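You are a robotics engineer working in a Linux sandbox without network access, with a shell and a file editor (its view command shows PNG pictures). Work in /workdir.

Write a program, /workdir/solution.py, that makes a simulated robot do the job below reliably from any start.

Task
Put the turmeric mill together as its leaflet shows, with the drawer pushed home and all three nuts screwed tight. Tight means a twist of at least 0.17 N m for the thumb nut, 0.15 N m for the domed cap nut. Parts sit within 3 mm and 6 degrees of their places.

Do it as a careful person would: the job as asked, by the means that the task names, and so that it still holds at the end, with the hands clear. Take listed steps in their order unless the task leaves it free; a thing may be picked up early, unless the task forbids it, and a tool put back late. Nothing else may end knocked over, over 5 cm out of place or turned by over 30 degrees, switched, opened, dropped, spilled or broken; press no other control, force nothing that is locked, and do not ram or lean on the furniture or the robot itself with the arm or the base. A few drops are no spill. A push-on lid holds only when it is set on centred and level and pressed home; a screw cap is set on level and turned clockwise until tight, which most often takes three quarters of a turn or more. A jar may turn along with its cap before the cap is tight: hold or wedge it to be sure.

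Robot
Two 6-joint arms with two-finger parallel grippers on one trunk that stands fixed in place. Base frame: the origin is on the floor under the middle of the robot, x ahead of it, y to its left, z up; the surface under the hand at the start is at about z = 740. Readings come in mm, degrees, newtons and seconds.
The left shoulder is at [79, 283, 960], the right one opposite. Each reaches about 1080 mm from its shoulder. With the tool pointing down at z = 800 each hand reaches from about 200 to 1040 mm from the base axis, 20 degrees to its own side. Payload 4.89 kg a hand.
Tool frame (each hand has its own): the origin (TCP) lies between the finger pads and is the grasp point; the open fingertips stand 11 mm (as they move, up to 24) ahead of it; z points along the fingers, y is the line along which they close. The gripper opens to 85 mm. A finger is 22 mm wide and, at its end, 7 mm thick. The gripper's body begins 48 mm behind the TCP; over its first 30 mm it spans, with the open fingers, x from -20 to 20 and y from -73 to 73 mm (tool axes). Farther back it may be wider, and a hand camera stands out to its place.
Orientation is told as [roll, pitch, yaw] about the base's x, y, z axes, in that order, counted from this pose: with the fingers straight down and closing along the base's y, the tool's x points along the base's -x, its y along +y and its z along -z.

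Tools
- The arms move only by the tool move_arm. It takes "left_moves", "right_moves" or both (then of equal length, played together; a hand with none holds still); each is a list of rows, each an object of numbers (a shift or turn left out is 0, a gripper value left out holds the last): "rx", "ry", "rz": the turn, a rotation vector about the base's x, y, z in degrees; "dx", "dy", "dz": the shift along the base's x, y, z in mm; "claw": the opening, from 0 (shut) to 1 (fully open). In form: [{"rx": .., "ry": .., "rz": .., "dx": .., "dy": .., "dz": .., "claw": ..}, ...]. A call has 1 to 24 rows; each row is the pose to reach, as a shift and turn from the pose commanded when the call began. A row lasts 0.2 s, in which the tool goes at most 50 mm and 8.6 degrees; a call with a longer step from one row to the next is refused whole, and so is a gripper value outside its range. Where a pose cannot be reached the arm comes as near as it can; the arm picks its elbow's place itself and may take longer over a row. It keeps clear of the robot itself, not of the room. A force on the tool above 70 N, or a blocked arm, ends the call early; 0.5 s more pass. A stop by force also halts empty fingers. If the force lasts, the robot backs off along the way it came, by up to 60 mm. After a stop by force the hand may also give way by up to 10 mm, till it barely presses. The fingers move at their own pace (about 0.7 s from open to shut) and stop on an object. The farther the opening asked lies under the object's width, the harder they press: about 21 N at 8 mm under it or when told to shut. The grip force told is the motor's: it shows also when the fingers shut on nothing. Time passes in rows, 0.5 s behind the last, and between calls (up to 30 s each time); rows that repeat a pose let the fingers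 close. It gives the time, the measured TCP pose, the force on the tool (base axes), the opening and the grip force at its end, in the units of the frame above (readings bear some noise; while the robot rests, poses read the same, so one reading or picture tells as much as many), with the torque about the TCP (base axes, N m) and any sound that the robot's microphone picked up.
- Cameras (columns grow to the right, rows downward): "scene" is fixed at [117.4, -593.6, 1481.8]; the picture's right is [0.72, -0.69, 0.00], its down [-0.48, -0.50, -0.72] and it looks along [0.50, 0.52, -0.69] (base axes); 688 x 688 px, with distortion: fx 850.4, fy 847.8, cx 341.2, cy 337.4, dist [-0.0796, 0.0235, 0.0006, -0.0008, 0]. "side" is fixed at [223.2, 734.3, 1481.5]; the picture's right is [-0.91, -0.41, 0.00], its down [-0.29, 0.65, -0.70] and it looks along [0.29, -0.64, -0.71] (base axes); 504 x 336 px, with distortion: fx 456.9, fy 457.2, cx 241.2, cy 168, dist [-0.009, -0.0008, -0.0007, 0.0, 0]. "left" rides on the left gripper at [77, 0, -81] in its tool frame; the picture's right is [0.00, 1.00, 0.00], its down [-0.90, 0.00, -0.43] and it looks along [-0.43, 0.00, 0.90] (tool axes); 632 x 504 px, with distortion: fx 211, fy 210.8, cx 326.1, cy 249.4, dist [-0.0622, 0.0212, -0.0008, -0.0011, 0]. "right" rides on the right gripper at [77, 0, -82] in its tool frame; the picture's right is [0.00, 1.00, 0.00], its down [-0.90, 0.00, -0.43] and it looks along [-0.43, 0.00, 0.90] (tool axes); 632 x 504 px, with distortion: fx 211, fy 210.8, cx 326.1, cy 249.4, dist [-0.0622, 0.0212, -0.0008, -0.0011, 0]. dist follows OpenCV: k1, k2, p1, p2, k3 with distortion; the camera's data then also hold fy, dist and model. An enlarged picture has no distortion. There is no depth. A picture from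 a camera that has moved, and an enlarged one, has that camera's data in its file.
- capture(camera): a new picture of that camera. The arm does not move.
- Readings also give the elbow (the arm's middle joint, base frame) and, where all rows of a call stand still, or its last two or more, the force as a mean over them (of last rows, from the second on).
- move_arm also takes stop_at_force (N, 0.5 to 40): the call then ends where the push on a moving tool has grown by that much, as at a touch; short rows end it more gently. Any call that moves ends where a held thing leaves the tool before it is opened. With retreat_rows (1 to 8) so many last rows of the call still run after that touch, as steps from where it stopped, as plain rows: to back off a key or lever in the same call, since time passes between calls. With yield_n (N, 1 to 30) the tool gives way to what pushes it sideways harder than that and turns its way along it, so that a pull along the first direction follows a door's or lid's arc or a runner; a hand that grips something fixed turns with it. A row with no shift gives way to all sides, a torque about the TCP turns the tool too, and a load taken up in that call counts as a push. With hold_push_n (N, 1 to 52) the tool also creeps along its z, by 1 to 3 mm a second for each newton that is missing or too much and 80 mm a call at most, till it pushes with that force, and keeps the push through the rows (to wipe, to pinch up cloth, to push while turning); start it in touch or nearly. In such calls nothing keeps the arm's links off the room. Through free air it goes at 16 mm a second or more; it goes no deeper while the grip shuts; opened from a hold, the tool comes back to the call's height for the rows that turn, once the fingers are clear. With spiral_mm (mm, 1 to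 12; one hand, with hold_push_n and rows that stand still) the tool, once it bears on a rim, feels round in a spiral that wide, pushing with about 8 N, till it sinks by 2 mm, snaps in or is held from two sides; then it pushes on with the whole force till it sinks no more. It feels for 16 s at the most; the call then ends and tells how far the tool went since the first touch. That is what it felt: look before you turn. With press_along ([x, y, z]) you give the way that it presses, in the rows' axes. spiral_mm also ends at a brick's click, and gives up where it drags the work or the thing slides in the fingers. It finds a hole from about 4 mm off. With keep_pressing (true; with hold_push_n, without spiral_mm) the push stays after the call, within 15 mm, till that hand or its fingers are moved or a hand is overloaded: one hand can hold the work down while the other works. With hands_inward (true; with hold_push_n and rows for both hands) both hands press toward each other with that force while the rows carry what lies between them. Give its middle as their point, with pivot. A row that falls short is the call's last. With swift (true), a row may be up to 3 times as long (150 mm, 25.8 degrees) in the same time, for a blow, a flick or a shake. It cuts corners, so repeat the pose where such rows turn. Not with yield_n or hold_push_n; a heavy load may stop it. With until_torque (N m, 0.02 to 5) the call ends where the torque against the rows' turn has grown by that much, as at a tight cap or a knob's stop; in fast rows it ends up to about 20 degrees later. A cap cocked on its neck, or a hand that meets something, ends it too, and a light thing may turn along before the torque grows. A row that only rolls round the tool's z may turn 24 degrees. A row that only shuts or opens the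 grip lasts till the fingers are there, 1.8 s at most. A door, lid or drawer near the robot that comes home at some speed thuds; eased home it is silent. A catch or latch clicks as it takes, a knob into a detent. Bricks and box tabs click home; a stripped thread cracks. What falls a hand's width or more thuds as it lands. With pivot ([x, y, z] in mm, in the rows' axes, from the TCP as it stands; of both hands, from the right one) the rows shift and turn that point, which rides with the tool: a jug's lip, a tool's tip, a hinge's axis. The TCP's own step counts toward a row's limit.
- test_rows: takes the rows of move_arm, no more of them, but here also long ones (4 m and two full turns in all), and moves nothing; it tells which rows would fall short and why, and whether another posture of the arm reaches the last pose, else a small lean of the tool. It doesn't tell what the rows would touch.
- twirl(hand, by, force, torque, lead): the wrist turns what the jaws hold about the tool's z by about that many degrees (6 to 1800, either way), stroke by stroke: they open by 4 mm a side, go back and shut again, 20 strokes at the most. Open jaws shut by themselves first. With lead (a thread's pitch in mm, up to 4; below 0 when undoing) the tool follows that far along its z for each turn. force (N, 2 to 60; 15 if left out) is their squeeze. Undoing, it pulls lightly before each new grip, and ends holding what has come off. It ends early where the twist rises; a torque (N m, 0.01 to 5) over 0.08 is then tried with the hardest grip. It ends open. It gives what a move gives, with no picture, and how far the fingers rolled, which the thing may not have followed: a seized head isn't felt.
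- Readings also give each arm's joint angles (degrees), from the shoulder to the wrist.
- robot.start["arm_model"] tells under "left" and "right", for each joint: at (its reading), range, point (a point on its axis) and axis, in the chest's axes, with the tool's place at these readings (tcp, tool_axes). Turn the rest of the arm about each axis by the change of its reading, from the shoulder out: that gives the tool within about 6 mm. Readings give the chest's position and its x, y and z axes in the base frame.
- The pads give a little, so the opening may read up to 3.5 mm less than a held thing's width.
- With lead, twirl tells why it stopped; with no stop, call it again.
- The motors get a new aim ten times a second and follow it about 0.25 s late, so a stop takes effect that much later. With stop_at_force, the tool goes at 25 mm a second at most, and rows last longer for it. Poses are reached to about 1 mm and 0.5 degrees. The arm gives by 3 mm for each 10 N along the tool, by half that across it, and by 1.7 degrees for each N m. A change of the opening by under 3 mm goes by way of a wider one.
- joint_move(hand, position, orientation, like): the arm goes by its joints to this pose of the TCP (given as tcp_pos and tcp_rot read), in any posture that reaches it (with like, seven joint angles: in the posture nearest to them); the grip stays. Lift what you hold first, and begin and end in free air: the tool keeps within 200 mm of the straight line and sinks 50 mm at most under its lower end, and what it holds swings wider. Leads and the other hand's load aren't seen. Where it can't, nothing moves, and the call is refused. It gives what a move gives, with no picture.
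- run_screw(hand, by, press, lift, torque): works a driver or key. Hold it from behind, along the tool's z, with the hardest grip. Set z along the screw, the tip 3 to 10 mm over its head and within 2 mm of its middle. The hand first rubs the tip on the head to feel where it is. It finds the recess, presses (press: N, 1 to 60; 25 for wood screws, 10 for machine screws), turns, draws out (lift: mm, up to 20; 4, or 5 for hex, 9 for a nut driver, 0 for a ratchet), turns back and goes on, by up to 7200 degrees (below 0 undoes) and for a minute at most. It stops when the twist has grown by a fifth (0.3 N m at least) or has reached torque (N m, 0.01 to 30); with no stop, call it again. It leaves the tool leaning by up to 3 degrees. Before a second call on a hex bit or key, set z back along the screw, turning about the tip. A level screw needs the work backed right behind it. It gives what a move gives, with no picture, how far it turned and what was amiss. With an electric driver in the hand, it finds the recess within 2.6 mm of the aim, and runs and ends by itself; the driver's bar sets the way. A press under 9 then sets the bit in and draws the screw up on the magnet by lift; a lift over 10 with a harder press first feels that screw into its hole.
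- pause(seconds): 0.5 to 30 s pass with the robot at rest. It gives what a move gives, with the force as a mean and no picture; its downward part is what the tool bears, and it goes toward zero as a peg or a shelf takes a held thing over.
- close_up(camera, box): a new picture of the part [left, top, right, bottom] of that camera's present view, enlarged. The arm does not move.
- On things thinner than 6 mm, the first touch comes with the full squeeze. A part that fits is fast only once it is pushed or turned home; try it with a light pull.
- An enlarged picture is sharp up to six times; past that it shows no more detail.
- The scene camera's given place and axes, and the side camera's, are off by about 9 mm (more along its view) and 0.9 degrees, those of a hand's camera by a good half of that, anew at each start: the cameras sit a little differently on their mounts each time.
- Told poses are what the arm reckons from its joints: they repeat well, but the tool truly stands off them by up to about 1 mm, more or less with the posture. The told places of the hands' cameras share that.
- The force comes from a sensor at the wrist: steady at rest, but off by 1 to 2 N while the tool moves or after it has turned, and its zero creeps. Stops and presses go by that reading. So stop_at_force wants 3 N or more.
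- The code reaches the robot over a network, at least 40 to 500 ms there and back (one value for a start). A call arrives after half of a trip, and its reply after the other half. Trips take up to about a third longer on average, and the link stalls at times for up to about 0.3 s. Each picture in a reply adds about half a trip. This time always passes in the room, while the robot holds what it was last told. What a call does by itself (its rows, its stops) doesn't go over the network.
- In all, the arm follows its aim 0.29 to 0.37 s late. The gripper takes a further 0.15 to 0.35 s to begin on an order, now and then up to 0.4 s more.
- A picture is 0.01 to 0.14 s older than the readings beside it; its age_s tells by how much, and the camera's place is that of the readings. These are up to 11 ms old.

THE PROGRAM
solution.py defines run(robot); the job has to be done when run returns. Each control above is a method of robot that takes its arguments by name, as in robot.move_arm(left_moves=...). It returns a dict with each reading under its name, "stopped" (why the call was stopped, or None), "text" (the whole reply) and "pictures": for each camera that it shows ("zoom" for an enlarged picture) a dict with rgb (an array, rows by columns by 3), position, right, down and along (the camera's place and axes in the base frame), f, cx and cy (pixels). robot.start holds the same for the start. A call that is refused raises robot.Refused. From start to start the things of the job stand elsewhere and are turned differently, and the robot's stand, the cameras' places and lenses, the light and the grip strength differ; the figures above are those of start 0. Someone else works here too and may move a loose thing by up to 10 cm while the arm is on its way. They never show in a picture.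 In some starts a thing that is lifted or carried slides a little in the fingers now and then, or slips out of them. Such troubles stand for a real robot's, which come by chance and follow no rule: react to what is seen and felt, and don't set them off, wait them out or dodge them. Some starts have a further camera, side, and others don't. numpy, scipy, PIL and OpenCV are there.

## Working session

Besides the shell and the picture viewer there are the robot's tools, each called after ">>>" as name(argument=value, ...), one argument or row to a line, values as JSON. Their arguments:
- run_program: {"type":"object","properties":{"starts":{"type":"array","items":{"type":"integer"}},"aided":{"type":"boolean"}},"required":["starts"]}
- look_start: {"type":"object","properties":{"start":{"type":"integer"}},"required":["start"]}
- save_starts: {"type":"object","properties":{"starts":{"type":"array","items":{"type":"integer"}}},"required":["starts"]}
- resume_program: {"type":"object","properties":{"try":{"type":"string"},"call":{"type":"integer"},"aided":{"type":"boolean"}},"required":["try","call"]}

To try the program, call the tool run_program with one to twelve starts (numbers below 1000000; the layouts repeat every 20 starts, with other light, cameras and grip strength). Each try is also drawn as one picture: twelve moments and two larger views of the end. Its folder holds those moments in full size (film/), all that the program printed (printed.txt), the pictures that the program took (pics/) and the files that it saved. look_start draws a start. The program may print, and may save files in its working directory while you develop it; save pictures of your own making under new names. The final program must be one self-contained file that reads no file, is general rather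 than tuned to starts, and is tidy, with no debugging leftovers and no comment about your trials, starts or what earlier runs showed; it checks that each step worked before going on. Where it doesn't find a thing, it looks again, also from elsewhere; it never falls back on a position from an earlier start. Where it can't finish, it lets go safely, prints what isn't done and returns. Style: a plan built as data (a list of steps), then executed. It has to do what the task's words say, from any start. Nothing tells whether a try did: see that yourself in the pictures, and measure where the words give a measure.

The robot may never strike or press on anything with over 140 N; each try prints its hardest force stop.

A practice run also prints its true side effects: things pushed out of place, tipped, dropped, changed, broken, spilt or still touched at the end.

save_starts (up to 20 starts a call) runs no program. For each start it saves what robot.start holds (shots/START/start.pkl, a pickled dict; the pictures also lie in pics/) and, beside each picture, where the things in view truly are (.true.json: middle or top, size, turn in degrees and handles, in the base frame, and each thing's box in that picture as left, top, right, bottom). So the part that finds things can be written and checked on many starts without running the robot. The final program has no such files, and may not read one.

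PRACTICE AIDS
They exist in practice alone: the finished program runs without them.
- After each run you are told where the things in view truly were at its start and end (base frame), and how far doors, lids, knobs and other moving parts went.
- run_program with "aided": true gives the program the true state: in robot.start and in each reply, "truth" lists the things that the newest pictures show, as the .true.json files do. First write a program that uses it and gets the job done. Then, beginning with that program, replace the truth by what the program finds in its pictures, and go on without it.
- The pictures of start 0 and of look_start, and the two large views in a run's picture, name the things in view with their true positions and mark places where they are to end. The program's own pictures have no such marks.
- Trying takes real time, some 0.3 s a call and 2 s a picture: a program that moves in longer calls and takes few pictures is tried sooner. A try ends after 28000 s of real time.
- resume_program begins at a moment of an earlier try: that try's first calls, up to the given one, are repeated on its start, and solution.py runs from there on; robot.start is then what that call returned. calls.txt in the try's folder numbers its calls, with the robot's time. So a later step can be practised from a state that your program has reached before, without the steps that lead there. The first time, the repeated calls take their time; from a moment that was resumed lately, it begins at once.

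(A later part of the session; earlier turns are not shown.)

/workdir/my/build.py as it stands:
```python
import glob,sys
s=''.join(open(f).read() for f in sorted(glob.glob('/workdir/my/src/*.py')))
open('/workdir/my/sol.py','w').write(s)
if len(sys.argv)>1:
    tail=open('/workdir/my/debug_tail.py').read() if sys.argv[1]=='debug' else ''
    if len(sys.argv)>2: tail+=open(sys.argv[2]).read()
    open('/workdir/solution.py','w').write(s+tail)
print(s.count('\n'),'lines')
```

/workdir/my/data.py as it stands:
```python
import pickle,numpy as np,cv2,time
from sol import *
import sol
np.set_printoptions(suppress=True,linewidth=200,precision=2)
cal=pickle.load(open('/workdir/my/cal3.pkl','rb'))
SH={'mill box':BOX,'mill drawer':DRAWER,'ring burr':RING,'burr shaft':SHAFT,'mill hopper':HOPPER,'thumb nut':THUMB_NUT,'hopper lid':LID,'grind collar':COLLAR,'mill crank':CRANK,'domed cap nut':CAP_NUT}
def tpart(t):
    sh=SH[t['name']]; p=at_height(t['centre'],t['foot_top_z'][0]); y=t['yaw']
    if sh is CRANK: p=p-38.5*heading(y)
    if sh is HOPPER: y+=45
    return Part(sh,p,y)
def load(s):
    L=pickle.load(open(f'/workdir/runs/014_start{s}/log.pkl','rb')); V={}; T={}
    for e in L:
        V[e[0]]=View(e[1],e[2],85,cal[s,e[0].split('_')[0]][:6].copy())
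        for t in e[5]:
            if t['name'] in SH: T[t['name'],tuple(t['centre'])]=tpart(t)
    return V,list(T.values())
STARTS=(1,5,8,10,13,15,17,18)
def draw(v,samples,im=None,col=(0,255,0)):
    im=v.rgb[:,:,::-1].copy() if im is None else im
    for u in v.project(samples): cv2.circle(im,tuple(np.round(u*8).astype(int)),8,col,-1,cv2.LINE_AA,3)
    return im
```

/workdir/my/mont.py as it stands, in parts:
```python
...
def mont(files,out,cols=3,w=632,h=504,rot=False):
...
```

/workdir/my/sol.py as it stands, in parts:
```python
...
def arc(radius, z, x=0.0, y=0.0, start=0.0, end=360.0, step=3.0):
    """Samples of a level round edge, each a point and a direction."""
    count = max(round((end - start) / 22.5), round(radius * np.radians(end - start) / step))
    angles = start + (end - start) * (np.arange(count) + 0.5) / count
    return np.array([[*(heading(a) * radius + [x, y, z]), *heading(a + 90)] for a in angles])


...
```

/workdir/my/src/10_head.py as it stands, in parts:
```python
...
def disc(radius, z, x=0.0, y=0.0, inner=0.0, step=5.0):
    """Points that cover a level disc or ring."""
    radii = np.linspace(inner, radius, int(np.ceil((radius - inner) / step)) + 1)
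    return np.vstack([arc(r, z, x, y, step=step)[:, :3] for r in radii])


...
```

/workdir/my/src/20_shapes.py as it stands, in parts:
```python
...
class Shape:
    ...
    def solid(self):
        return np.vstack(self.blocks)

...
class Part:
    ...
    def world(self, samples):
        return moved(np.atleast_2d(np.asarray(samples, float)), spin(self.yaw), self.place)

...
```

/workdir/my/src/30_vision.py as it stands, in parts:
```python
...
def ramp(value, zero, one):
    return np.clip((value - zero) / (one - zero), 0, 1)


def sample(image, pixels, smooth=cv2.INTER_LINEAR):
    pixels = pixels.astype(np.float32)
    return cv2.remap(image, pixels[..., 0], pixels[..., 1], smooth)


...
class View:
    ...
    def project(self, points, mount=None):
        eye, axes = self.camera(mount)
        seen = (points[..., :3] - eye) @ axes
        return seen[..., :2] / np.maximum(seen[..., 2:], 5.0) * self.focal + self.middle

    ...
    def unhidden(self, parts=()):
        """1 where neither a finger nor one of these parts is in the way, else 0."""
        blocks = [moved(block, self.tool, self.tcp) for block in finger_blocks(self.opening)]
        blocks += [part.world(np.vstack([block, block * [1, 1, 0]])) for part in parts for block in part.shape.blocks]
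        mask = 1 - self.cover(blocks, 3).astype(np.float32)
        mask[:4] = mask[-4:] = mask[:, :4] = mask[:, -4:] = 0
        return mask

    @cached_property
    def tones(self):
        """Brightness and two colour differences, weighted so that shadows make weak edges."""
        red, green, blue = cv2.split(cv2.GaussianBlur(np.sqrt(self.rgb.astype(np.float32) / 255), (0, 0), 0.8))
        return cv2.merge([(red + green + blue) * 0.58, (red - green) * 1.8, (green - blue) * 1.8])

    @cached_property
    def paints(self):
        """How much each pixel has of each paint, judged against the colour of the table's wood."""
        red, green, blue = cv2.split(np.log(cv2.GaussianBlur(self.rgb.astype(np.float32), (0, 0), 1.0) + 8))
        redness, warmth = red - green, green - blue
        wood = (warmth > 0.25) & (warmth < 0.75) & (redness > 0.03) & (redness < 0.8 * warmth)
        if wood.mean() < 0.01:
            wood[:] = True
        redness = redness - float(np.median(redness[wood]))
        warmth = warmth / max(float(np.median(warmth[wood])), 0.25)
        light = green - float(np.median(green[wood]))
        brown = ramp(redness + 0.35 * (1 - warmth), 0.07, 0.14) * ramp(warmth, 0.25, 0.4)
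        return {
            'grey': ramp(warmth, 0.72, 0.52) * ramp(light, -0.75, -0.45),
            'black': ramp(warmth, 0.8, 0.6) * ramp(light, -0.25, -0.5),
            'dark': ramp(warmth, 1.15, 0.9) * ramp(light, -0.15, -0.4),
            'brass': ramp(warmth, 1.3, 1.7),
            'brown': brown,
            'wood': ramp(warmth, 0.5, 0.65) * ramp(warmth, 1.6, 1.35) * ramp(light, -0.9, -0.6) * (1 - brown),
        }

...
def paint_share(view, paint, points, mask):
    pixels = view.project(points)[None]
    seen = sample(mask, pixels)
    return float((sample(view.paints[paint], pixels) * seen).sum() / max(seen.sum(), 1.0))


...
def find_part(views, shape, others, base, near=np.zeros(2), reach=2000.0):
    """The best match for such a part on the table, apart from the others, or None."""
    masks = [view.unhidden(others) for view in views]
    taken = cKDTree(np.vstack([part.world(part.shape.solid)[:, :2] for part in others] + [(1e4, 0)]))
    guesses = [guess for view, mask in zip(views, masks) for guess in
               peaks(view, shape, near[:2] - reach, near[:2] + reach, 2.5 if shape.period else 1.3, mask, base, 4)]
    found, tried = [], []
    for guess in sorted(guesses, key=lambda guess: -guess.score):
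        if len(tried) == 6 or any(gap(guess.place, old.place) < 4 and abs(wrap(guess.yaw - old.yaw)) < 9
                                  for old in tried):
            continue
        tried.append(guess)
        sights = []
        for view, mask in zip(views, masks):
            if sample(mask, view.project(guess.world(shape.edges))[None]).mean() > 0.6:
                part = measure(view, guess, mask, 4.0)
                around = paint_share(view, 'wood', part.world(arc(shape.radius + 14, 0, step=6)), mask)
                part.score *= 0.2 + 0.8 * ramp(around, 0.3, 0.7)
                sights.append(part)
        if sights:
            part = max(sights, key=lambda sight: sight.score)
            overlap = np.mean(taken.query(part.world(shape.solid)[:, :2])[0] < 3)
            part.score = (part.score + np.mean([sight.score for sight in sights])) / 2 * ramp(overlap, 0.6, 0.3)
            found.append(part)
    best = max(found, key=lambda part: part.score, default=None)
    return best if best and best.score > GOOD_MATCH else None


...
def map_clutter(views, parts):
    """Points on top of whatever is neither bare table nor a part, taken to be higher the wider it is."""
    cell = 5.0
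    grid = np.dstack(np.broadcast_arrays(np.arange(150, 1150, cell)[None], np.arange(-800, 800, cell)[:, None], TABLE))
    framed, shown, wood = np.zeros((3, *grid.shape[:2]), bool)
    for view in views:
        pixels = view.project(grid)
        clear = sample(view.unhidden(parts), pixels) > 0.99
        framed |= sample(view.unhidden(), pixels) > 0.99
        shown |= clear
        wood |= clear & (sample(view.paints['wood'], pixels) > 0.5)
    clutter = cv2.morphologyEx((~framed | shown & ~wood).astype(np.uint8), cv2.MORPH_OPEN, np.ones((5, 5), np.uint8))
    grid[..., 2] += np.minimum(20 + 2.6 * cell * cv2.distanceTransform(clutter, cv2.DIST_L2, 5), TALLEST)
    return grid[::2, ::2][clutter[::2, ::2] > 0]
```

View /workdir/my/b.jpg

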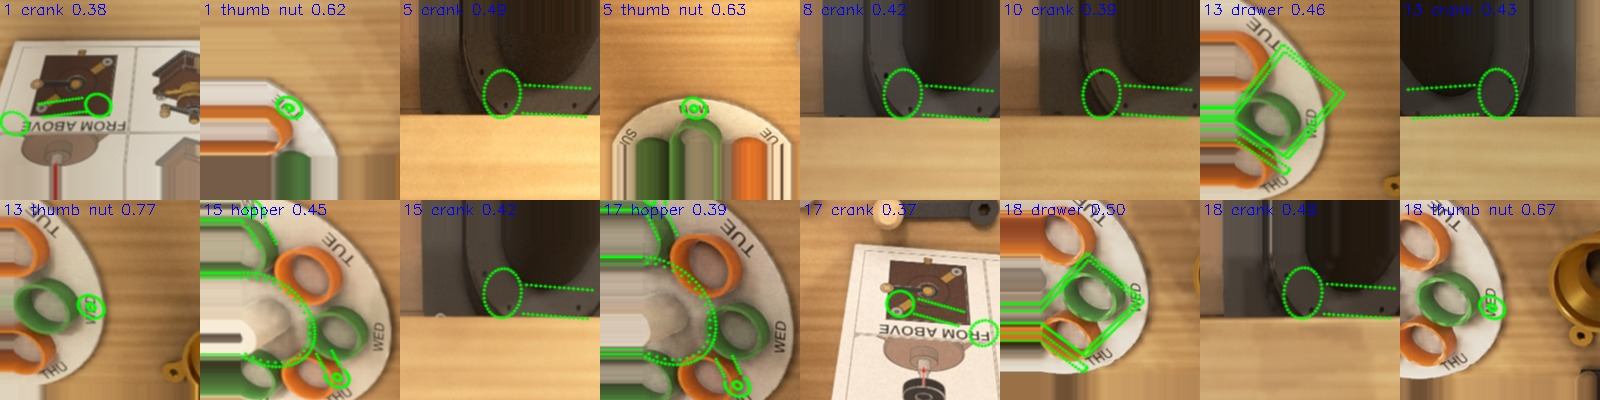

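View /workdir/my/a.jpg

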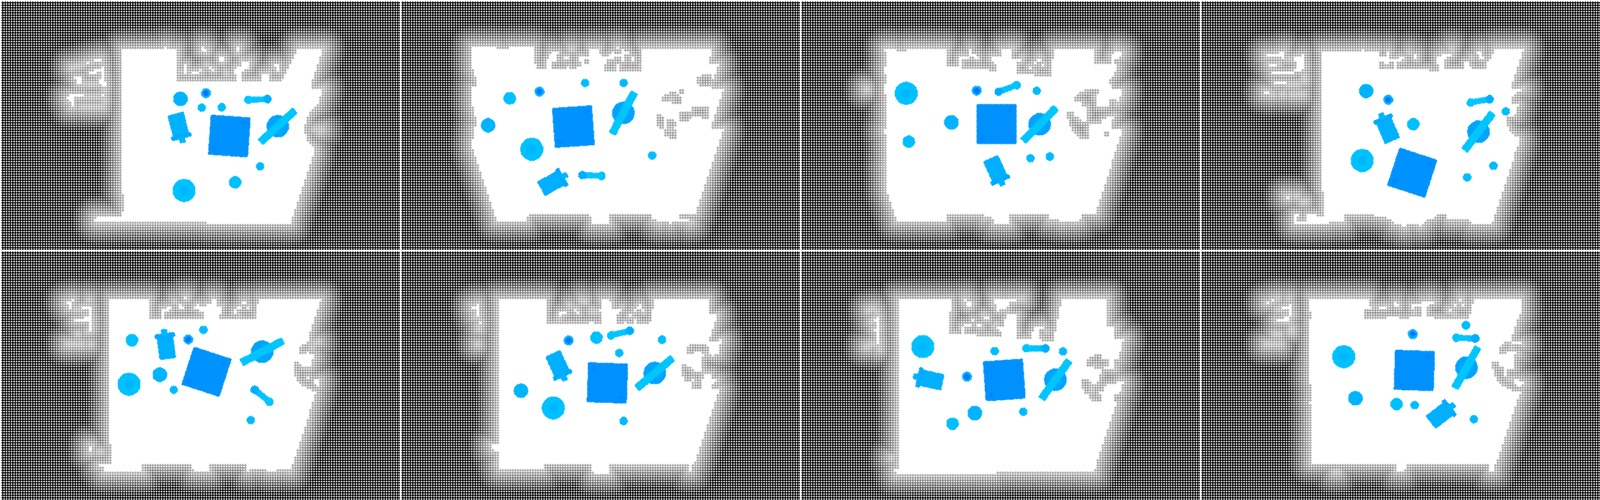

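```bash
cd /workdir/my; python3 - <<'E'
p='src/30_vision.py'; s=open(p).read()
s=s.replace("'wood': ramp(warmth, 0.5, 0.65) * ramp(warmth, 1.6, 1.35)","'wood': ramp(warmth, 0.58, 0.72) * ramp(warmth, 1.5, 1.3)")
s=s.replace("part.score *= 0.2 + 0.8 * ramp(around, 0.3, 0.7)","part.score *= 0.1 + 0.9 * ramp(around, 0.45, 0.8)")
s=s.replace("""around = paint_share(view, 'wood', part.world(arc(shape.radius + 14, 0, step=6)), mask)""","""around = paint_share(view, 'wood', part.world(shape.surround), mask)""")
a=s.index("    framed, shown, wood = np.zeros"); b=s.index("    grid[..., 2] +=")
s=s[:a]+'''    framed, shown, wood = np.zeros((3, *grid.shape[:2]))
    for view in views:
        pixels = view.project(grid)
        clear = sample(view.unhidden(parts), pixels) > 0.99
        framed += sample(view.unhidden(), pixels) > 0.99
        shown += clear
        wood += clear * sample(view.paints['wood'], pixels)
    clutter = ((framed == 0) | (wood < 0.5 * shown)).astype(np.uint8)
    for operation, size in ((cv2.MORPH_OPEN, 2), (cv2.MORPH_CLOSE, 9), (cv2.MORPH_OPEN, 5)):
        clutter = cv2.morphologyEx(clutter, operation, np.ones((size, size), np.uint8))
    count, regions, sizes, _ = cv2.connectedComponentsWithStats(1 - clutter)
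    if count > 1:
        clutter = (regions != 1 + sizes[1:, cv2.CC_STAT_AREA].argmax()).astype(np.uint8)
'''+s[b:]
open(p,'w').write(s)
p='src/20_shapes.py'; s=open(p).read()
s=s.replace('''    @cached_property
    def radius(self):''','''    @cached_property
    def surround(self):
        """Points on the table a little way round it."""
        points = disc(self.radius + 18, 0)
        distance = cKDTree(self.solid[:, :2]).query(points[:, :2])[0]
        return points[(distance > 10) & (distance < 19)]

    @cached_property
    def radius(self):''')
open(p,'w').write(s)
E
python3 build.py; export OMP_NUM_THREADS=1 OPENBLAS_NUM_THREADS=1; python3 t6.py p1.pkl 1 5 8 10 > o1 & python3 t6.py p2.pkl 13 15 17 18 > o2; wait; cat o1 o2; python3 -c "
import pickle; from mont import mont
a,b=pickle.load(open('p1.pkl','rb')),pickle.load(open('p2.pkl','rb'))
mont(a[0]+b[0],'a.jpg',4,w=400,h=250)"; for r in 005 007 011 012 013; do echo "#### $r"; sed -n '/^def run/,$p' ../runs/${r}_start0/solution.py; done
```

```text
562 lines
1 hopper:0.95/1.3/-0 drawer:0.46/0.5/0 lid:0.92/1.0 crank:0.94/0.2/-2 ring b:0.73/1.0 collar:0.95/2.0 burr s:0.55/1.0 cap nu:0.96/1.8 thumb :1.00/1.6 thumb :1.00/1.9 t 11.6
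   false  hopper:0.04 drawer:0.07 lid:0.05 crank:0.05 ring b:0.05 collar:0.05 burr s:0.05 cap nu:0.05 thumb :0.38
5 hopper:0.94/1.4/-0 drawer:0.86/1.0/0 lid:0.93/0.7 crank:0.80/0.9/-0 ring b:0.73/0.6 collar:0.98/0.1 burr s:0.65/0.8 cap nu:0.97/1.8 thumb :1.00/1.3 thumb :1.00/0.7 t 9.8
   false  hopper:0.04 drawer:0.06 lid:0.04 crank:0.12 ring b:0.05 collar:0.03 burr s:0.06 cap nu:0.02 thumb :0.26
8 hopper:0.97/0.4/0 drawer:0.87/0.4/0 lid:0.93/1.4 crank:0.85/2.1/0 ring b:0.92/0.9 collar:0.99/1.8 burr s:0.61/0.7 cap nu:0.91/0.9 thumb :1.00/1.0 thumb :1.00/1.6 t 9.9
   false  hopper:0.04 drawer:0.07 lid:0.05 crank:0.23 ring b:0.05 collar:0.05 burr s:0.09 cap nu:0.05 thumb :0.04
10 hopper:0.90/0.2/-0 drawer:0.87/0.6/0 lid:0.88/0.3 crank:0.88/1.0/-0 ring b:0.79/0.5 collar:0.98/0.2 burr s:0.66/0.3 cap nu:0.84/1.2 thumb :1.00/0.4 thumb :0.51/173.2 t 9.5
   false  hopper:0.04 drawer:0.06 lid:0.04 crank:0.11 ring b:0.18 collar:0.19 burr s:0.07 cap nu:0.04 thumb :0.08
13 hopper:0.92/1.1/-0 drawer:0.88/0.6/-0 lid:0.97/1.0 crank:0.92/0.8/-0 ring b:0.90/0.8 collar:0.96/1.0 burr s:0.75/0.4 cap nu:0.94/0.6 thumb :0.98/0.3 thumb :0.96/0.6 t 9.8
   false  hopper:0.07 drawer:0.17 lid:0.04 crank:0.14 ring b:0.05 collar:0.18 burr s:0.11 cap nu:0.05 thumb :0.44
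15 hopper:0.98/0.3/0 drawer:0.90/1.5/-0 lid:0.99/0.1 crank:0.92/0.2/2 ring b:0.87/0.8 collar:0.96/0.8 burr s:0.83/1.3 cap nu:0.90/1.2 thumb :1.00/0.9 thumb :1.00/0.9 t 10.2
   false  hopper:0.05 drawer:0.12 lid:0.06 crank:0.28 ring b:0.11 collar:0.12 burr s:0.04 cap nu:0.03 thumb :0.05
17 hopper:0.90/1.6/0 drawer:0.89/1.5/-0 lid:0.98/0.5 crank:0.93/1.9/-2 ring b:0.86/0.8 collar:0.99/0.8 burr s:0.69/0.9 cap nu:0.85/1.2 thumb :1.00/1.7 thumb :0.96/1.2 t 11.8
   false  hopper:0.07 drawer:0.08 lid:0.09 crank:0.07 ring b:0.11 collar:0.08 burr s:0.06 cap nu:0.07 thumb :0.05
18 hopper:0.95/0.6/-0 drawer:0.87/1.6/0 lid:0.97/0.2 crank:0.87/0.7/-0 ring b:0.89/0.7 collar:0.97/0.8 burr s:0.72/0.9 cap nu:0.80/2.3 thumb :1.00/1.1 thumb :0.99/0.4 t 9.4
   false  hopper:0.07 drawer:0.08 lid:0.05 crank:0.19 ring b:0.05 collar:0.14 burr s:0.06 cap nu:0.04 thumb :0.34
#### 005
def run(robot):
    s=P(robot); h='left'; a=BOX[h][1]
    s.go('right',[450,-420,1100],0)
    z=s.pick(h,[445.7,17],4,24,0,zup=880); s.pic(h,'cap_held')
    s.go(h,[400,110,880],0); s.rel(h,[0,0,740+z+3-880]); s.rel(h,[0,0,-6],step=1,stop_at_force=4); s.claw(h,.5); s.up(h,900)
    # drawer
    da=-8.5; pc=np.array([602.3,161,0])-35*d2(da+90)
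    z=s.pick(h,pc[:2],20,72,da+90,op=85,zup=930); s.pic(h,'drawer_held',(116,100,536,436)); s.tr('mill drawer')
    s.go(h,bx(h,0,-62-87-4-20,190),a+90); s.fine(h,bx(h,0,-62-87-4-20,z+14+2.5),a+90); s.pic(h,'drawer_front',(116,100,536,436))
    s.go(h,bx(h,0,-97,z+14+2.5),a+90,step=4,stop_at_force=5); s.pic(h,'drawer_in',(116,100,536,436)); s.tr('mill drawer')
    s.rel(h,[0,0,-4],step=1,stop_at_force=3); s.claw(h,1); s.up(h,880)
    s.go(h,bx(h,0,-145,140),a+90,claw=0); s.go(h,bx(h,0,-145,24+24),a+90)
    s.go(h,bx(h,0,-94,48),a+90,step=3,stop_at_force=6); s.pic(h,'drawer_home',(116,100,536,436)); s.tr('mill drawer','mill box')
    s.go(h,bx(h,0,-120,48),a+90); s.up(h,920)
    # ring
    z=s.pick(h,[437.45,213.1],18.5,48,0,zup=900); s.pic(h,'ring_held')
    s.go(h,bx(h,0,0,160),0); s.fine(h,bx(h,0,0,z+82),0); s.pic(h,'ring_over')
    s.rel(h,[0,0,-24],step=2,stop_at_force=6); s.call(h,'pause','pause',seconds=0.5); s.pic(h,'ring_in'); s.tr('ring burr'); s.claw(h,.8); s.up(h,960); s.pic(h,'ring_done'); s.tr('ring burr')
    # shaft
    z=s.pick(h,[729.7,121],72,12,-5,op=40,zup=980); s.pic(h,'shaft_held')
    s.go(h,bx(h,0,0,240),-6.65); s.fine(h,bx(h,0,0,z+97),-6.65); s.pic(h,'shaft_over')
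    s.rel(h,[0,0,-40],step=2,stop_at_force=6); s.call(h,'pause','pause',seconds=0.5); s.pic(h,'shaft_in'); s.tr('burr shaft'); s.claw(h,.5); s.up(h,1000); s.pic(h,'shaft_done'); s.tr('burr shaft')
    s.go(h,[450,420,1050],0)
#### 007
def run(robot):
    s=P(robot); h='right'; a=BOX[h][1]
    pit=-30; yw=-90; off=3*np.array([*(-d2(yw)[:2]*np.sin(np.radians(pit))),np.cos(np.radians(pit))])+[0,0,46]
    H=np.array([541.4,-197.2,740.3])
    s.go(h,H+off+[0,0,200],yw,pit); s.go(h,H+off+[0,0,40],yw,pit); s.pic(h,'hop_above',(116,0,536,336)); s.go(h,H+off,yw,pit,step=10,stop_at_force=5); s.claw(h,0); s.up(h,1020); s.pic(h,'hop_held',(116,100,536,436)); s.tr('mill hopper')
    yw-=.35
    s.go(h,bx(h,0,0,220)+off,yw,pit); s.go(h,bx(h,0,0,100)+off,yw,pit); s.pic(h,'hop_over',(116,100,536,436))
    s.rel(h,[0,0,-27],step=2,stop_at_force=6);  s.pic(h,'hop_in',(116,100,536,436)); s.tr('mill hopper','burr shaft'); s.claw(h,1); s.up(h,1020); s.pic(h,'hop_done',(116,100,536,436)); s.tr('mill hopper','burr shaft')
    s.go(h,[415.7,-140.8,1020],0,0)
    s.go(h,[415.7,-140.8,800],0,0,claw=.45); s.go(h,[415.7,-140.8,740+5+24.5],0,0)
    for by in (40,100,170,400):
        r=s.twirl(h,by=by); print(r['right_joint angles'],[k for k in r if not k.startswith(('left','right'))]); s.pic(h,'tw'); print([t for t in s.upd(robot.capture(camera=h))['truth'] if t['name']=='thumb nut'])
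#### 011
def run(robot):
    s=P(robot); h='right'; a=BOX[h][1]
    print(s.r['left_tcp_pos'],s.r['left_tcp_rot'],s.r['right_tcp_pos'],s.r['right_tcp_rot']); s.tr('burr shaft','mill hopper')
    s.go(h,[560,-330,1020],0,0)
    h='left'; a=BOX[h][1]
    for name,tn,xy,tip,w,seat in (('lid','hopper lid',(547,312),14,26,125),('collar','grind collar',(708,204),3,40,151)):
        z=s.pick(h,xy,tip,w,0,zup=990); s.pic(h,name+'_held',(216,220,436,396))
        s.go(h,bx(h,0,0,215+z),0); s.go(h,bx(h,0,0,190+z),0); s.pic(h,name+'_over',(216,220,436,396))
        s.rel(h,[0,0,seat-190-3],step=4,stop_at_force=6); s.pic(h,name+'_in',(216,220,436,396)); s.tr(tn,'burr shaft')
        s.claw(h,(w+14)/85); s.up(h,1000); s.pic(h,name+'_done',(216,150,436,326)); s.tr(tn,'burr shaft')
    s.go(h,[401,300,1000],0)
    h='right'; a=BOX[h][1]
    hub=np.array([701,-150,0])-38.5*d2(114); g=(hub+24*d2(114))[:2]
    s.go(h,[*g,900],114)
    z=s.pick(h,g,1.5,14,114,op=32,zup=990); s.pic(h,'crank_held',(216,200,436,376)); s.tr('mill crank','burr shaft')
    sy=s.truth['burr shaft']['yaw']; cy=a+(sy-a+30)%60-30; print('crank yaw',cy)
    s.go(h,bx(h,0,0,215+z)+24*d2(cy),cy); s.go(h,bx(h,0,0,190+z)+24*d2(cy),cy); s.pic(h,'crank_over',(216,200,436,376))
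    s.rel(h,[0,0,-30],step=2,stop_at_force=4); s.pic(h,'crank_in',(216,200,436,376)); s.tr('mill crank','burr shaft')
    s.claw(h,32/85); s.up(h,1010); s.pic(h,'crank_done',(216,150,436,326)); s.tr('mill crank','burr shaft')
    s.go(h,[560,-330,1020],0,0)
    h='left'; a=BOX[h][1]
    s.tr('domed cap nut'); c=s.truth.get('domed cap nut',{}).get('centre',(401,110))[:2]
    z=s.pick(h,c,4,24,0,zup=990); s.pic(h,'cap_held',(216,220,436,396))
    s.go(h,bx(h,0,0,215+z),0); s.go(h,bx(h,0,0,190+z),0); s.pic(h,'cap_over',(216,220,436,396))
    s.rel(h,[0,0,-16],step=1,stop_at_force=4); s.pic(h,'cap_on',(216,220,436,396)); s.tr('domed cap nut','mill crank','burr shaft')
    for k in range(3):
        strokes(s,h,2,96,33); s.pic(h,f'cap_{k}',(216,220,436,396)); s.tr('domed cap nut','mill crank','burr shaft')
#### 012
def run(robot):
    s=P(robot); h='right'; a=BOX[h][1]; B=(216,200,436,376)
    p0=s.pos(h); r=s.rel(h,[0,0,-8],step=1,stop_at_force=15); print(r['text'][-400:]); s.pic(h,'pressed',B); s.tr('mill crank','burr shaft')
    s.go(h,p0+[0,0,3]); s.pic(h,'pulled',B); s.tr('mill crank','burr shaft'); s.go(h,p0+[0,0,-.5])
    for cy in np.linspace(-97,90,5)[1:]:
        c0=cy-46.75; rows=[]
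        for j in range(1,8):
            d=24*(d2(c0+46.75*j/7)-d2(c0)); rows.append(dict(dx=d[0],dy=d[1],rz=46.75*j/7))
        s.call(h,'arc','move_arm',right_moves=rows)
    s.sync(h); s.pic(h,'turned',B); s.tr('mill crank','burr shaft')
    h='left'; K=bx(h,0,0,190)+76*d2(90); ax=np.array([0,-np.sin(np.radians(60)),-.5]); K=K-ax*14
    s.go(h,K-ax*130,-90,60,claw=45/85); s.pic(h,'b_far',(116,100,536,436)); s.go(h,K,-90,60,step=20,stop_at_force=6); print(s.r['left_joint angles'],s.r['left_elbow']); s.claw(h,0); s.pic(h,'b_hold',B); s.tr('mill crank','burr shaft')
    h='right'; s.claw(h,32/85); s.up(h,1010); s.pic(h,'crank_done',(216,150,436,326)); s.tr('mill crank','burr shaft')
    z=s.pick(h,(401.5,109.5),4,24,60,zup=990)
    s.go(h,bx(h,0,0,215+z),190); s.go(h,bx(h,0,0,190+z),190); s.pic(h,'cap_over',B)
    r=s.rel(h,[0,0,-16],step=1,stop_at_force=4); s.pic(h,'cap_on',B); s.tr('domed cap nut','mill crank','burr shaft')
    if s.pos(h)[2]-z-740>184: return
    for k in range(5):
        strokes(s,h,1,216,33); print(s.r['left_contact_force'],s.r['left_ft_torque']); s.rel(h,[0,0,-.6])
        if k%2==0: s.pic(h,f'cap_{k}',B); s.tr('domed cap nut','mill crank','burr shaft')
#### 013
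def run(robot):
    s=P(robot); h='right'; a=BOX[h][1]; B=(216,200,436,376); T=lambda:s.tr('domed cap nut','mill crank','burr shaft')
    s.call('left','lift','move_arm',left_moves=[dict(dz=3),dict(dz=6)]); s.pic(h,'level',B); T()
    for k in range(5): strokes(s,h,1,216,33); s.rel(h,[0,0,-.6])
    s.pic(h,'c1',B); T()
    for k in range(8):
        if watched(s,h,216,33,190): break
        s.rel(h,[0,0,-.6])
    s.pic(h,'c2',B); T(); print(s.r['left_contact_force'])
    for thr in (.17,.21):
        s.claw(h,0); r=s.go(h,s.cmd[h][0],190-48,turn=2,until_torque=thr); print(r['stopped'],s.r['left_contact_force']); s.pic(h,'c3',B); T(); s.claw(h,33/85); s.go(h,s.cmd[h][0],190,turn=24)
    s.claw(h,0)
    for k in range(1,6): s.go(h,s.cmd[h][0],190+3*k); s.pic(h,'c4',B); T()
    s.claw(h,33/85); s.claw('left',.55); s.pic(h,'c5',B); T()
    s.sync('left'); s.rel('left',[0,120,70]); s.go('left',[450,400,1050],0,0)
    s.claw(h,0); s.go(h,s.cmd[h][0],205-52,turn=8); s.claw(h,33/85); s.pic(h,'c6',B); T(); s.up(h,1010)
    def nut(name):
        s.pic(h,name,B); s.n+=1; print('     TRUTH',[(t['centre'],t['yaw'],t['tilt']) for t in s.upd(robot.capture(camera=h))['truth'] if t['name']=='thumb nut'])
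    z=s.pick(h,[415.7,-140.8],5,24,100,zup=900); yc=128.2+45
    s.go(h,bx(h,200,-100,200),yc); s.go(h,bx(h,130,130,200),yc); s.go(h,bx(h,56,56,160),yc); s.go(h,bx(h,56,56,z+98),yc)
    s.rel(h,[0,0,-16],step=1,stop_at_force=4); nut('n_on')
    for k in range(9):
        strokes(s,h,2,90,33); s.rel(h,[0,0,-.5])
        if k%4==0: nut('n1')
    for k in range(16):
        if watched(s,h,90,33,yc): break
        if k%2: s.rel(h,[0,0,-.5])
    nut('n2')
    for thr in (.17,.21,.24):
        s.claw(h,0); r=s.go(h,s.cmd[h][0],yc-48,turn=2,until_torque=thr); print(r['stopped']); nut('n3'); s.claw(h,33/85); s.go(h,s.cmd[h][0],yc,turn=24)
    s.up(h,1010); s.pic(h,'end',B); T()
```

```bash
cd /workdir/my; sed -n '/^def strokes/,/^def run/p' ../runs/013_start0/solution.py; grep -v TRUTH ../runs/013_start0/printed.txt | cut -c1-210 | sed -n '12,50p' | cut -c1-200; grep -E "cap_on|^[0-9]+ rel.*STOP" ../runs/012_start0/printed.txt | cut -c1-400; python3 - <<'E'
import pickle
s=pickle.load(open('/workdir/shots/0/start.pkl','rb'))
print(s['arm_model']['right'])
E
```

```text
def strokes(s,h,n,ang,op,dz=0,**kw):
    k=int(np.ceil(ang/24)); rows=[]; z=0
    for i in range(n):
        rows+=[dict(rz=0.,dz=z,claw=0.)]+[dict(rz=-ang*j/k,dz=z) for j in range(1,k+1)]+[dict(rz=-ang,dz=z,claw=op/85)]+[dict(rz=-ang*j/k,dz=z) for j in range(k-1,-1,-1)]
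    return s.call(h,'strokes','move_arm',**{h+'_moves':rows},**kw)
def watched(s,h,ang,op,y0,thr=.08):
    s.claw(h,0); r=s.go(h,s.cmd[h][0],y0-ang,turn=24,until_torque=thr,tag='fwd'); st=r['stopped']
    if st: print(st)
    d=y0-s.yaw(h); k=int(np.ceil(d/24))
    s.call(h,'back','move_arm',**{h+'_moves':[dict(claw=op/85)]+[dict(rz=d*j/k) for j in range(1,k+1)]}); s.cmd[h][1]=rot(y0)
    return st
def run(robot):
14 claw r 392.4 [569.3, -17.5, 942.5] [-0.4, -0.1, -170.0] F [-0.8, 0.8, -0.9] T [0.04, -0.09, 0.02] w 23.7 20.6  
15 fwd r 395.3 [569.1, -17.2, 942.4] [-0.2, -0.2, -26.0] F [2.8, 3.2, -4.1] T [-0.41, 0.21, -0.06] w 22.9 20.5  
16 back r 398.7 [568.9, -18.2, 942.2] [0.0, 0.0, -169.6] F [-0.1, -0.2, 0.5] T [0.03, 0.0, 0.02] w 33.3 0.1  
17 rel r 399.9 [569.2, -18.0, 941.2] [0.0, -0.1, -169.8] F [-0.7, -0.3, 1.1] T [0.04, -0.1, 0.0] w 33.3 0.0  
18 claw r 401.8 [569.1, -17.5, 941.3] [-0.1, -0.1, -169.8] F [-0.5, 0.7, 1.0] T [0.12, -0.03, 0.0] w 22.9 20.5  
19 fwd r 404.9 [569.2, -17.5, 941.2] [-0.1, 0.0, -25.9] F [4.1, 3.3, -5.0] T [-0.49, 0.33, -0.05] w 22.9 20.3  
20 back r 408.3 [569.3, -17.6, 941.6] [-0.3, -0.1, -169.9] F [-0.2, 0.5, 0.2] T [-0.09, -0.02, 0.0] w 33.3 0.1  
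21 rel r 409.5 [569.4, -17.6, 940.8] [-0.3, -0.1, -169.9] F [-0.2, 0.6, 0.4] T [-0.09, 0.0, 0.0] w 33.3 0.1  
22 claw r 411.1 [569.4, -17.5, 940.8] [-0.3, -0.1, -169.9] F [-0.1, 0.9, 0.4] T [-0.09, -0.01, 0.01] w 22.9 20.8  
23 fwd r 414.2 [569.2, -17.3, 940.4] [-0.1, 0.0, -25.9] F [3.8, 2.7, -5.3] T [-0.33, 0.27, -0.04] w 22.9 20.5  
24 back r 417.6 [569.5, -17.4, 940.7] [-0.2, -0.2, -169.7] F [0.5, 0.0, 0.0] T [-0.05, 0.03, -0.01] w 33.3 0.2  
25 rel r 418.9 [569.5, -17.3, 940.7] [-0.2, -0.2, -169.9] F [0.6, 0.3, 0.4] T [-0.08, 0.04, -0.01] w 33.3 0.1  
26 claw r 420.5 [569.5, -17.3, 940.7] [-0.3, -0.2, -169.9] F [0.2, 0.2, 0.1] T [-0.03, -0.01, 0.0] w 22.9 20.6  
27 fwd r 423.9 [569.2, -17.3, 940.5] [-0.3, -0.1, -26.1] F [3.2, 2.6, -4.8] T [-0.38, 0.26, -0.05] w 22.9 20.6  
28 back r 427.6 [569.4, -17.3, 940.4] [-0.1, -0.1, -169.5] F [0.4, -0.2, -0.8] T [0.03, 0.1, -0.01] w 33.3 0.0  
29 rel r 428.9 [569.5, -17.5, 939.4] [-0.1, -0.1, -169.8] F [0.3, 0.1, -0.8] T [-0.03, 0.07, -0.01] w 33.3 0.1  
30 claw r 430.7 [569.4, -17.3, 939.4] [-0.1, -0.1, -169.8] F [0.0, 0.6, -0.6] T [0.03, 0.05, -0.02] w 22.9 21.3  
31 fwd r 433.9 [569.7, -17.6, 939.3] [-0.1, -0.1, -25.7] F [3.0, 3.3, -4.9] T [-0.26, 0.34, -0.04] w 22.9 21.1  
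32 back r 437.3 [569.5, -18.3, 940.1] [-0.4, 0.1, -169.9] F [0.5, 0.6, -0.6] T [-0.06, 0.08, 0.01] w 33.3 0.2  
33 rel r 438.4 [569.3, -18.3, 939.0] [-0.4, 0.1, -170.0] F [0.0, 0.4, -0.2] T [-0.05, 0.0, 0.03] w 33.3 0.1  
34 claw r 440.3 [569.3, -17.8, 939.1] [-0.4, 0.1, -170.1] F [0.1, 1.0, 0.4] T [-0.02, 0.02, 0.0] w 22.9 20.3  
35 fwd r 444.1 [569.0, -17.4, 938.8] [-0.4, 0.0, -26.0] F [2.8, 2.2, -5.7] T [-0.28, 0.21, -0.04] w 22.9 21.2  
36 back r 447.6 [569.0, -17.6, 938.9] [-0.1, 0.0, -170.0] F [-0.4, 0.0, -0.7] T [0.0, -0.05, 0.0] w 33.3 0.1  
37 rel r 448.8 [569.0, -17.6, 938.9] [-0.1, 0.0, -170.2] F [-0.2, -0.1, -0.7] T [0.01, -0.03, 0.0] w 33.3 0.1  
38 claw r 450.7 [569.0, -17.5, 938.9] [-0.1, 0.1, -170.2] F [0.0, 0.2, -0.8] T [0.05, -0.01, 0.0] w 22.9 20.7  
39 fwd r 453.9 [569.6, -17.5, 939.0] [-0.1, 0.1, -26.1] F [2.7, 4.0, -4.4] T [-0.26, 0.33, -0.06] w 22.9 20.8  
40 back r 457.3 [569.2, -18.2, 938.8] [-0.1, 0.1, -169.9] F [-0.7, -0.1, 0.9] T [0.01, -0.09, -0.01] w 33.3 0.1  
41 rel r 458.5 [569.4, -18.2, 937.8] [-0.1, 0.1, -170.1] F [0.2, 0.4, 0.7] T [-0.04, 0.05, 0.02] w 33.3 0.1  
42 claw r 460.1 [569.3, -17.8, 938.0] [-0.2, 0.2, -170.1] F [0.2, 2.0, 1.5] T [0.09, 0.09, 0.0] w 22.9 20.8  
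43 fwd r 463.1 [569.2, -17.7, 937.6] [-0.1, 0.0, -26.1] F [2.5, 1.6, -5.1] T [-0.29, 0.17, 0.0] w 22.9 20.8  
44 back r 466.9 [569.4, -17.9, 937.5] [-0.2, -0.1, -169.7] F [-0.5, 0.6, -0.4] T [-0.07, -0.11, 0.0] w 32.8 0.0  
45 rel r 468.1 [569.4, -17.9, 937.7] [-0.2, -0.1, -169.9] F [-0.5, 0.4, -0.5] T [-0.05, -0.1, 0.0] w 32.8 0.2  
[-0.2, 0.0, -0.8]
47 claw r 470.6 [569.4, -17.9, 937.7] [-0.2, -0.1, -169.9] F [-0.5, 0.5, -0.1] T [0.01, -0.07, -0.01] w 22.9 21.1  
48 go r 475.6 [569.2, -18.1, 937.7] [-0.4, 0.0, 166.3] F [0.2, -0.2, 0.5] T [0.02, 0.05, 0.06] w 22.9 21.1  
49 go r 480.4 [569.1, -18.2, 937.6] [-0.3, -0.2, 142.3] F [-0.4, -0.4, 0.4] T [0.01, 0.03, 0.13] w 22.9 21.1  
None [0.7, 0.0, -1.1]
51 claw r 482.7 [569.2, -18.1, 937.6] [-0.3, -0.2, 142.2] F [0.2, -0.3, 0.4] T [0.02, 0.04, 0.0] w 32.8 0.0  
52 go r 484.1 [569.3, -18.1, 937.5] [-0.2, -0.2, -170.0] F [-0.3, 0.4, 0.2] T [-0.07, -0.04, 0.01] w 32.8 0.0  
27 rel r 314.8 [569.3, -18.6, 948.3] [-0.1, 0.0, -170.1] F [0.0, -0.7, 0.5] T [0.1, -0.02, 0.0] w 23.1 20.7 STOP ['stopped in row 14 (right hand): the force on the tool changed by as much as was asked']
{'at': [13.55, 4.61, 0.0, 94.83, 99.48, 90.06, 13.58], 'range': [[-170.0, 170.0], [-95.0, 112.0], [0.0, 0.0], [2.0, 164.0], [-66.0, 273.0], [-170.0, 170.0], [-175.0, 175.0]], 'point': [[60.0, -420.0, 0.0], [27.7, -285.8, 0.0], [27.7, -285.8, 0.0], [91.6, -405.2, 423.6], [467.5, -314.6, 359.3], [437.8, -191.1, 359.3], [535.1, -167.8, 259.4]], 'axis': [[0.0, 0.0, 1.0], [-0.2343, 0.9722, 0.0], [0.0, 0.0, 0.0], [-0.2343, 0.9722, 0.0], [0.2343, -0.9722, 0.0], [-0.9722, -0.2343, -0.0006], [0.0008, -0.0009, -1.0]], 'slides': [False, False, False, False, False, False, False], 'tcp': [535.2, -167.9, 117.3], 'tool_axes': [[-1.0, 0.0006, -0.0008], [0.0006, 1.0, -0.0009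], [0.0008, -0.0009, -1.0]]}
```

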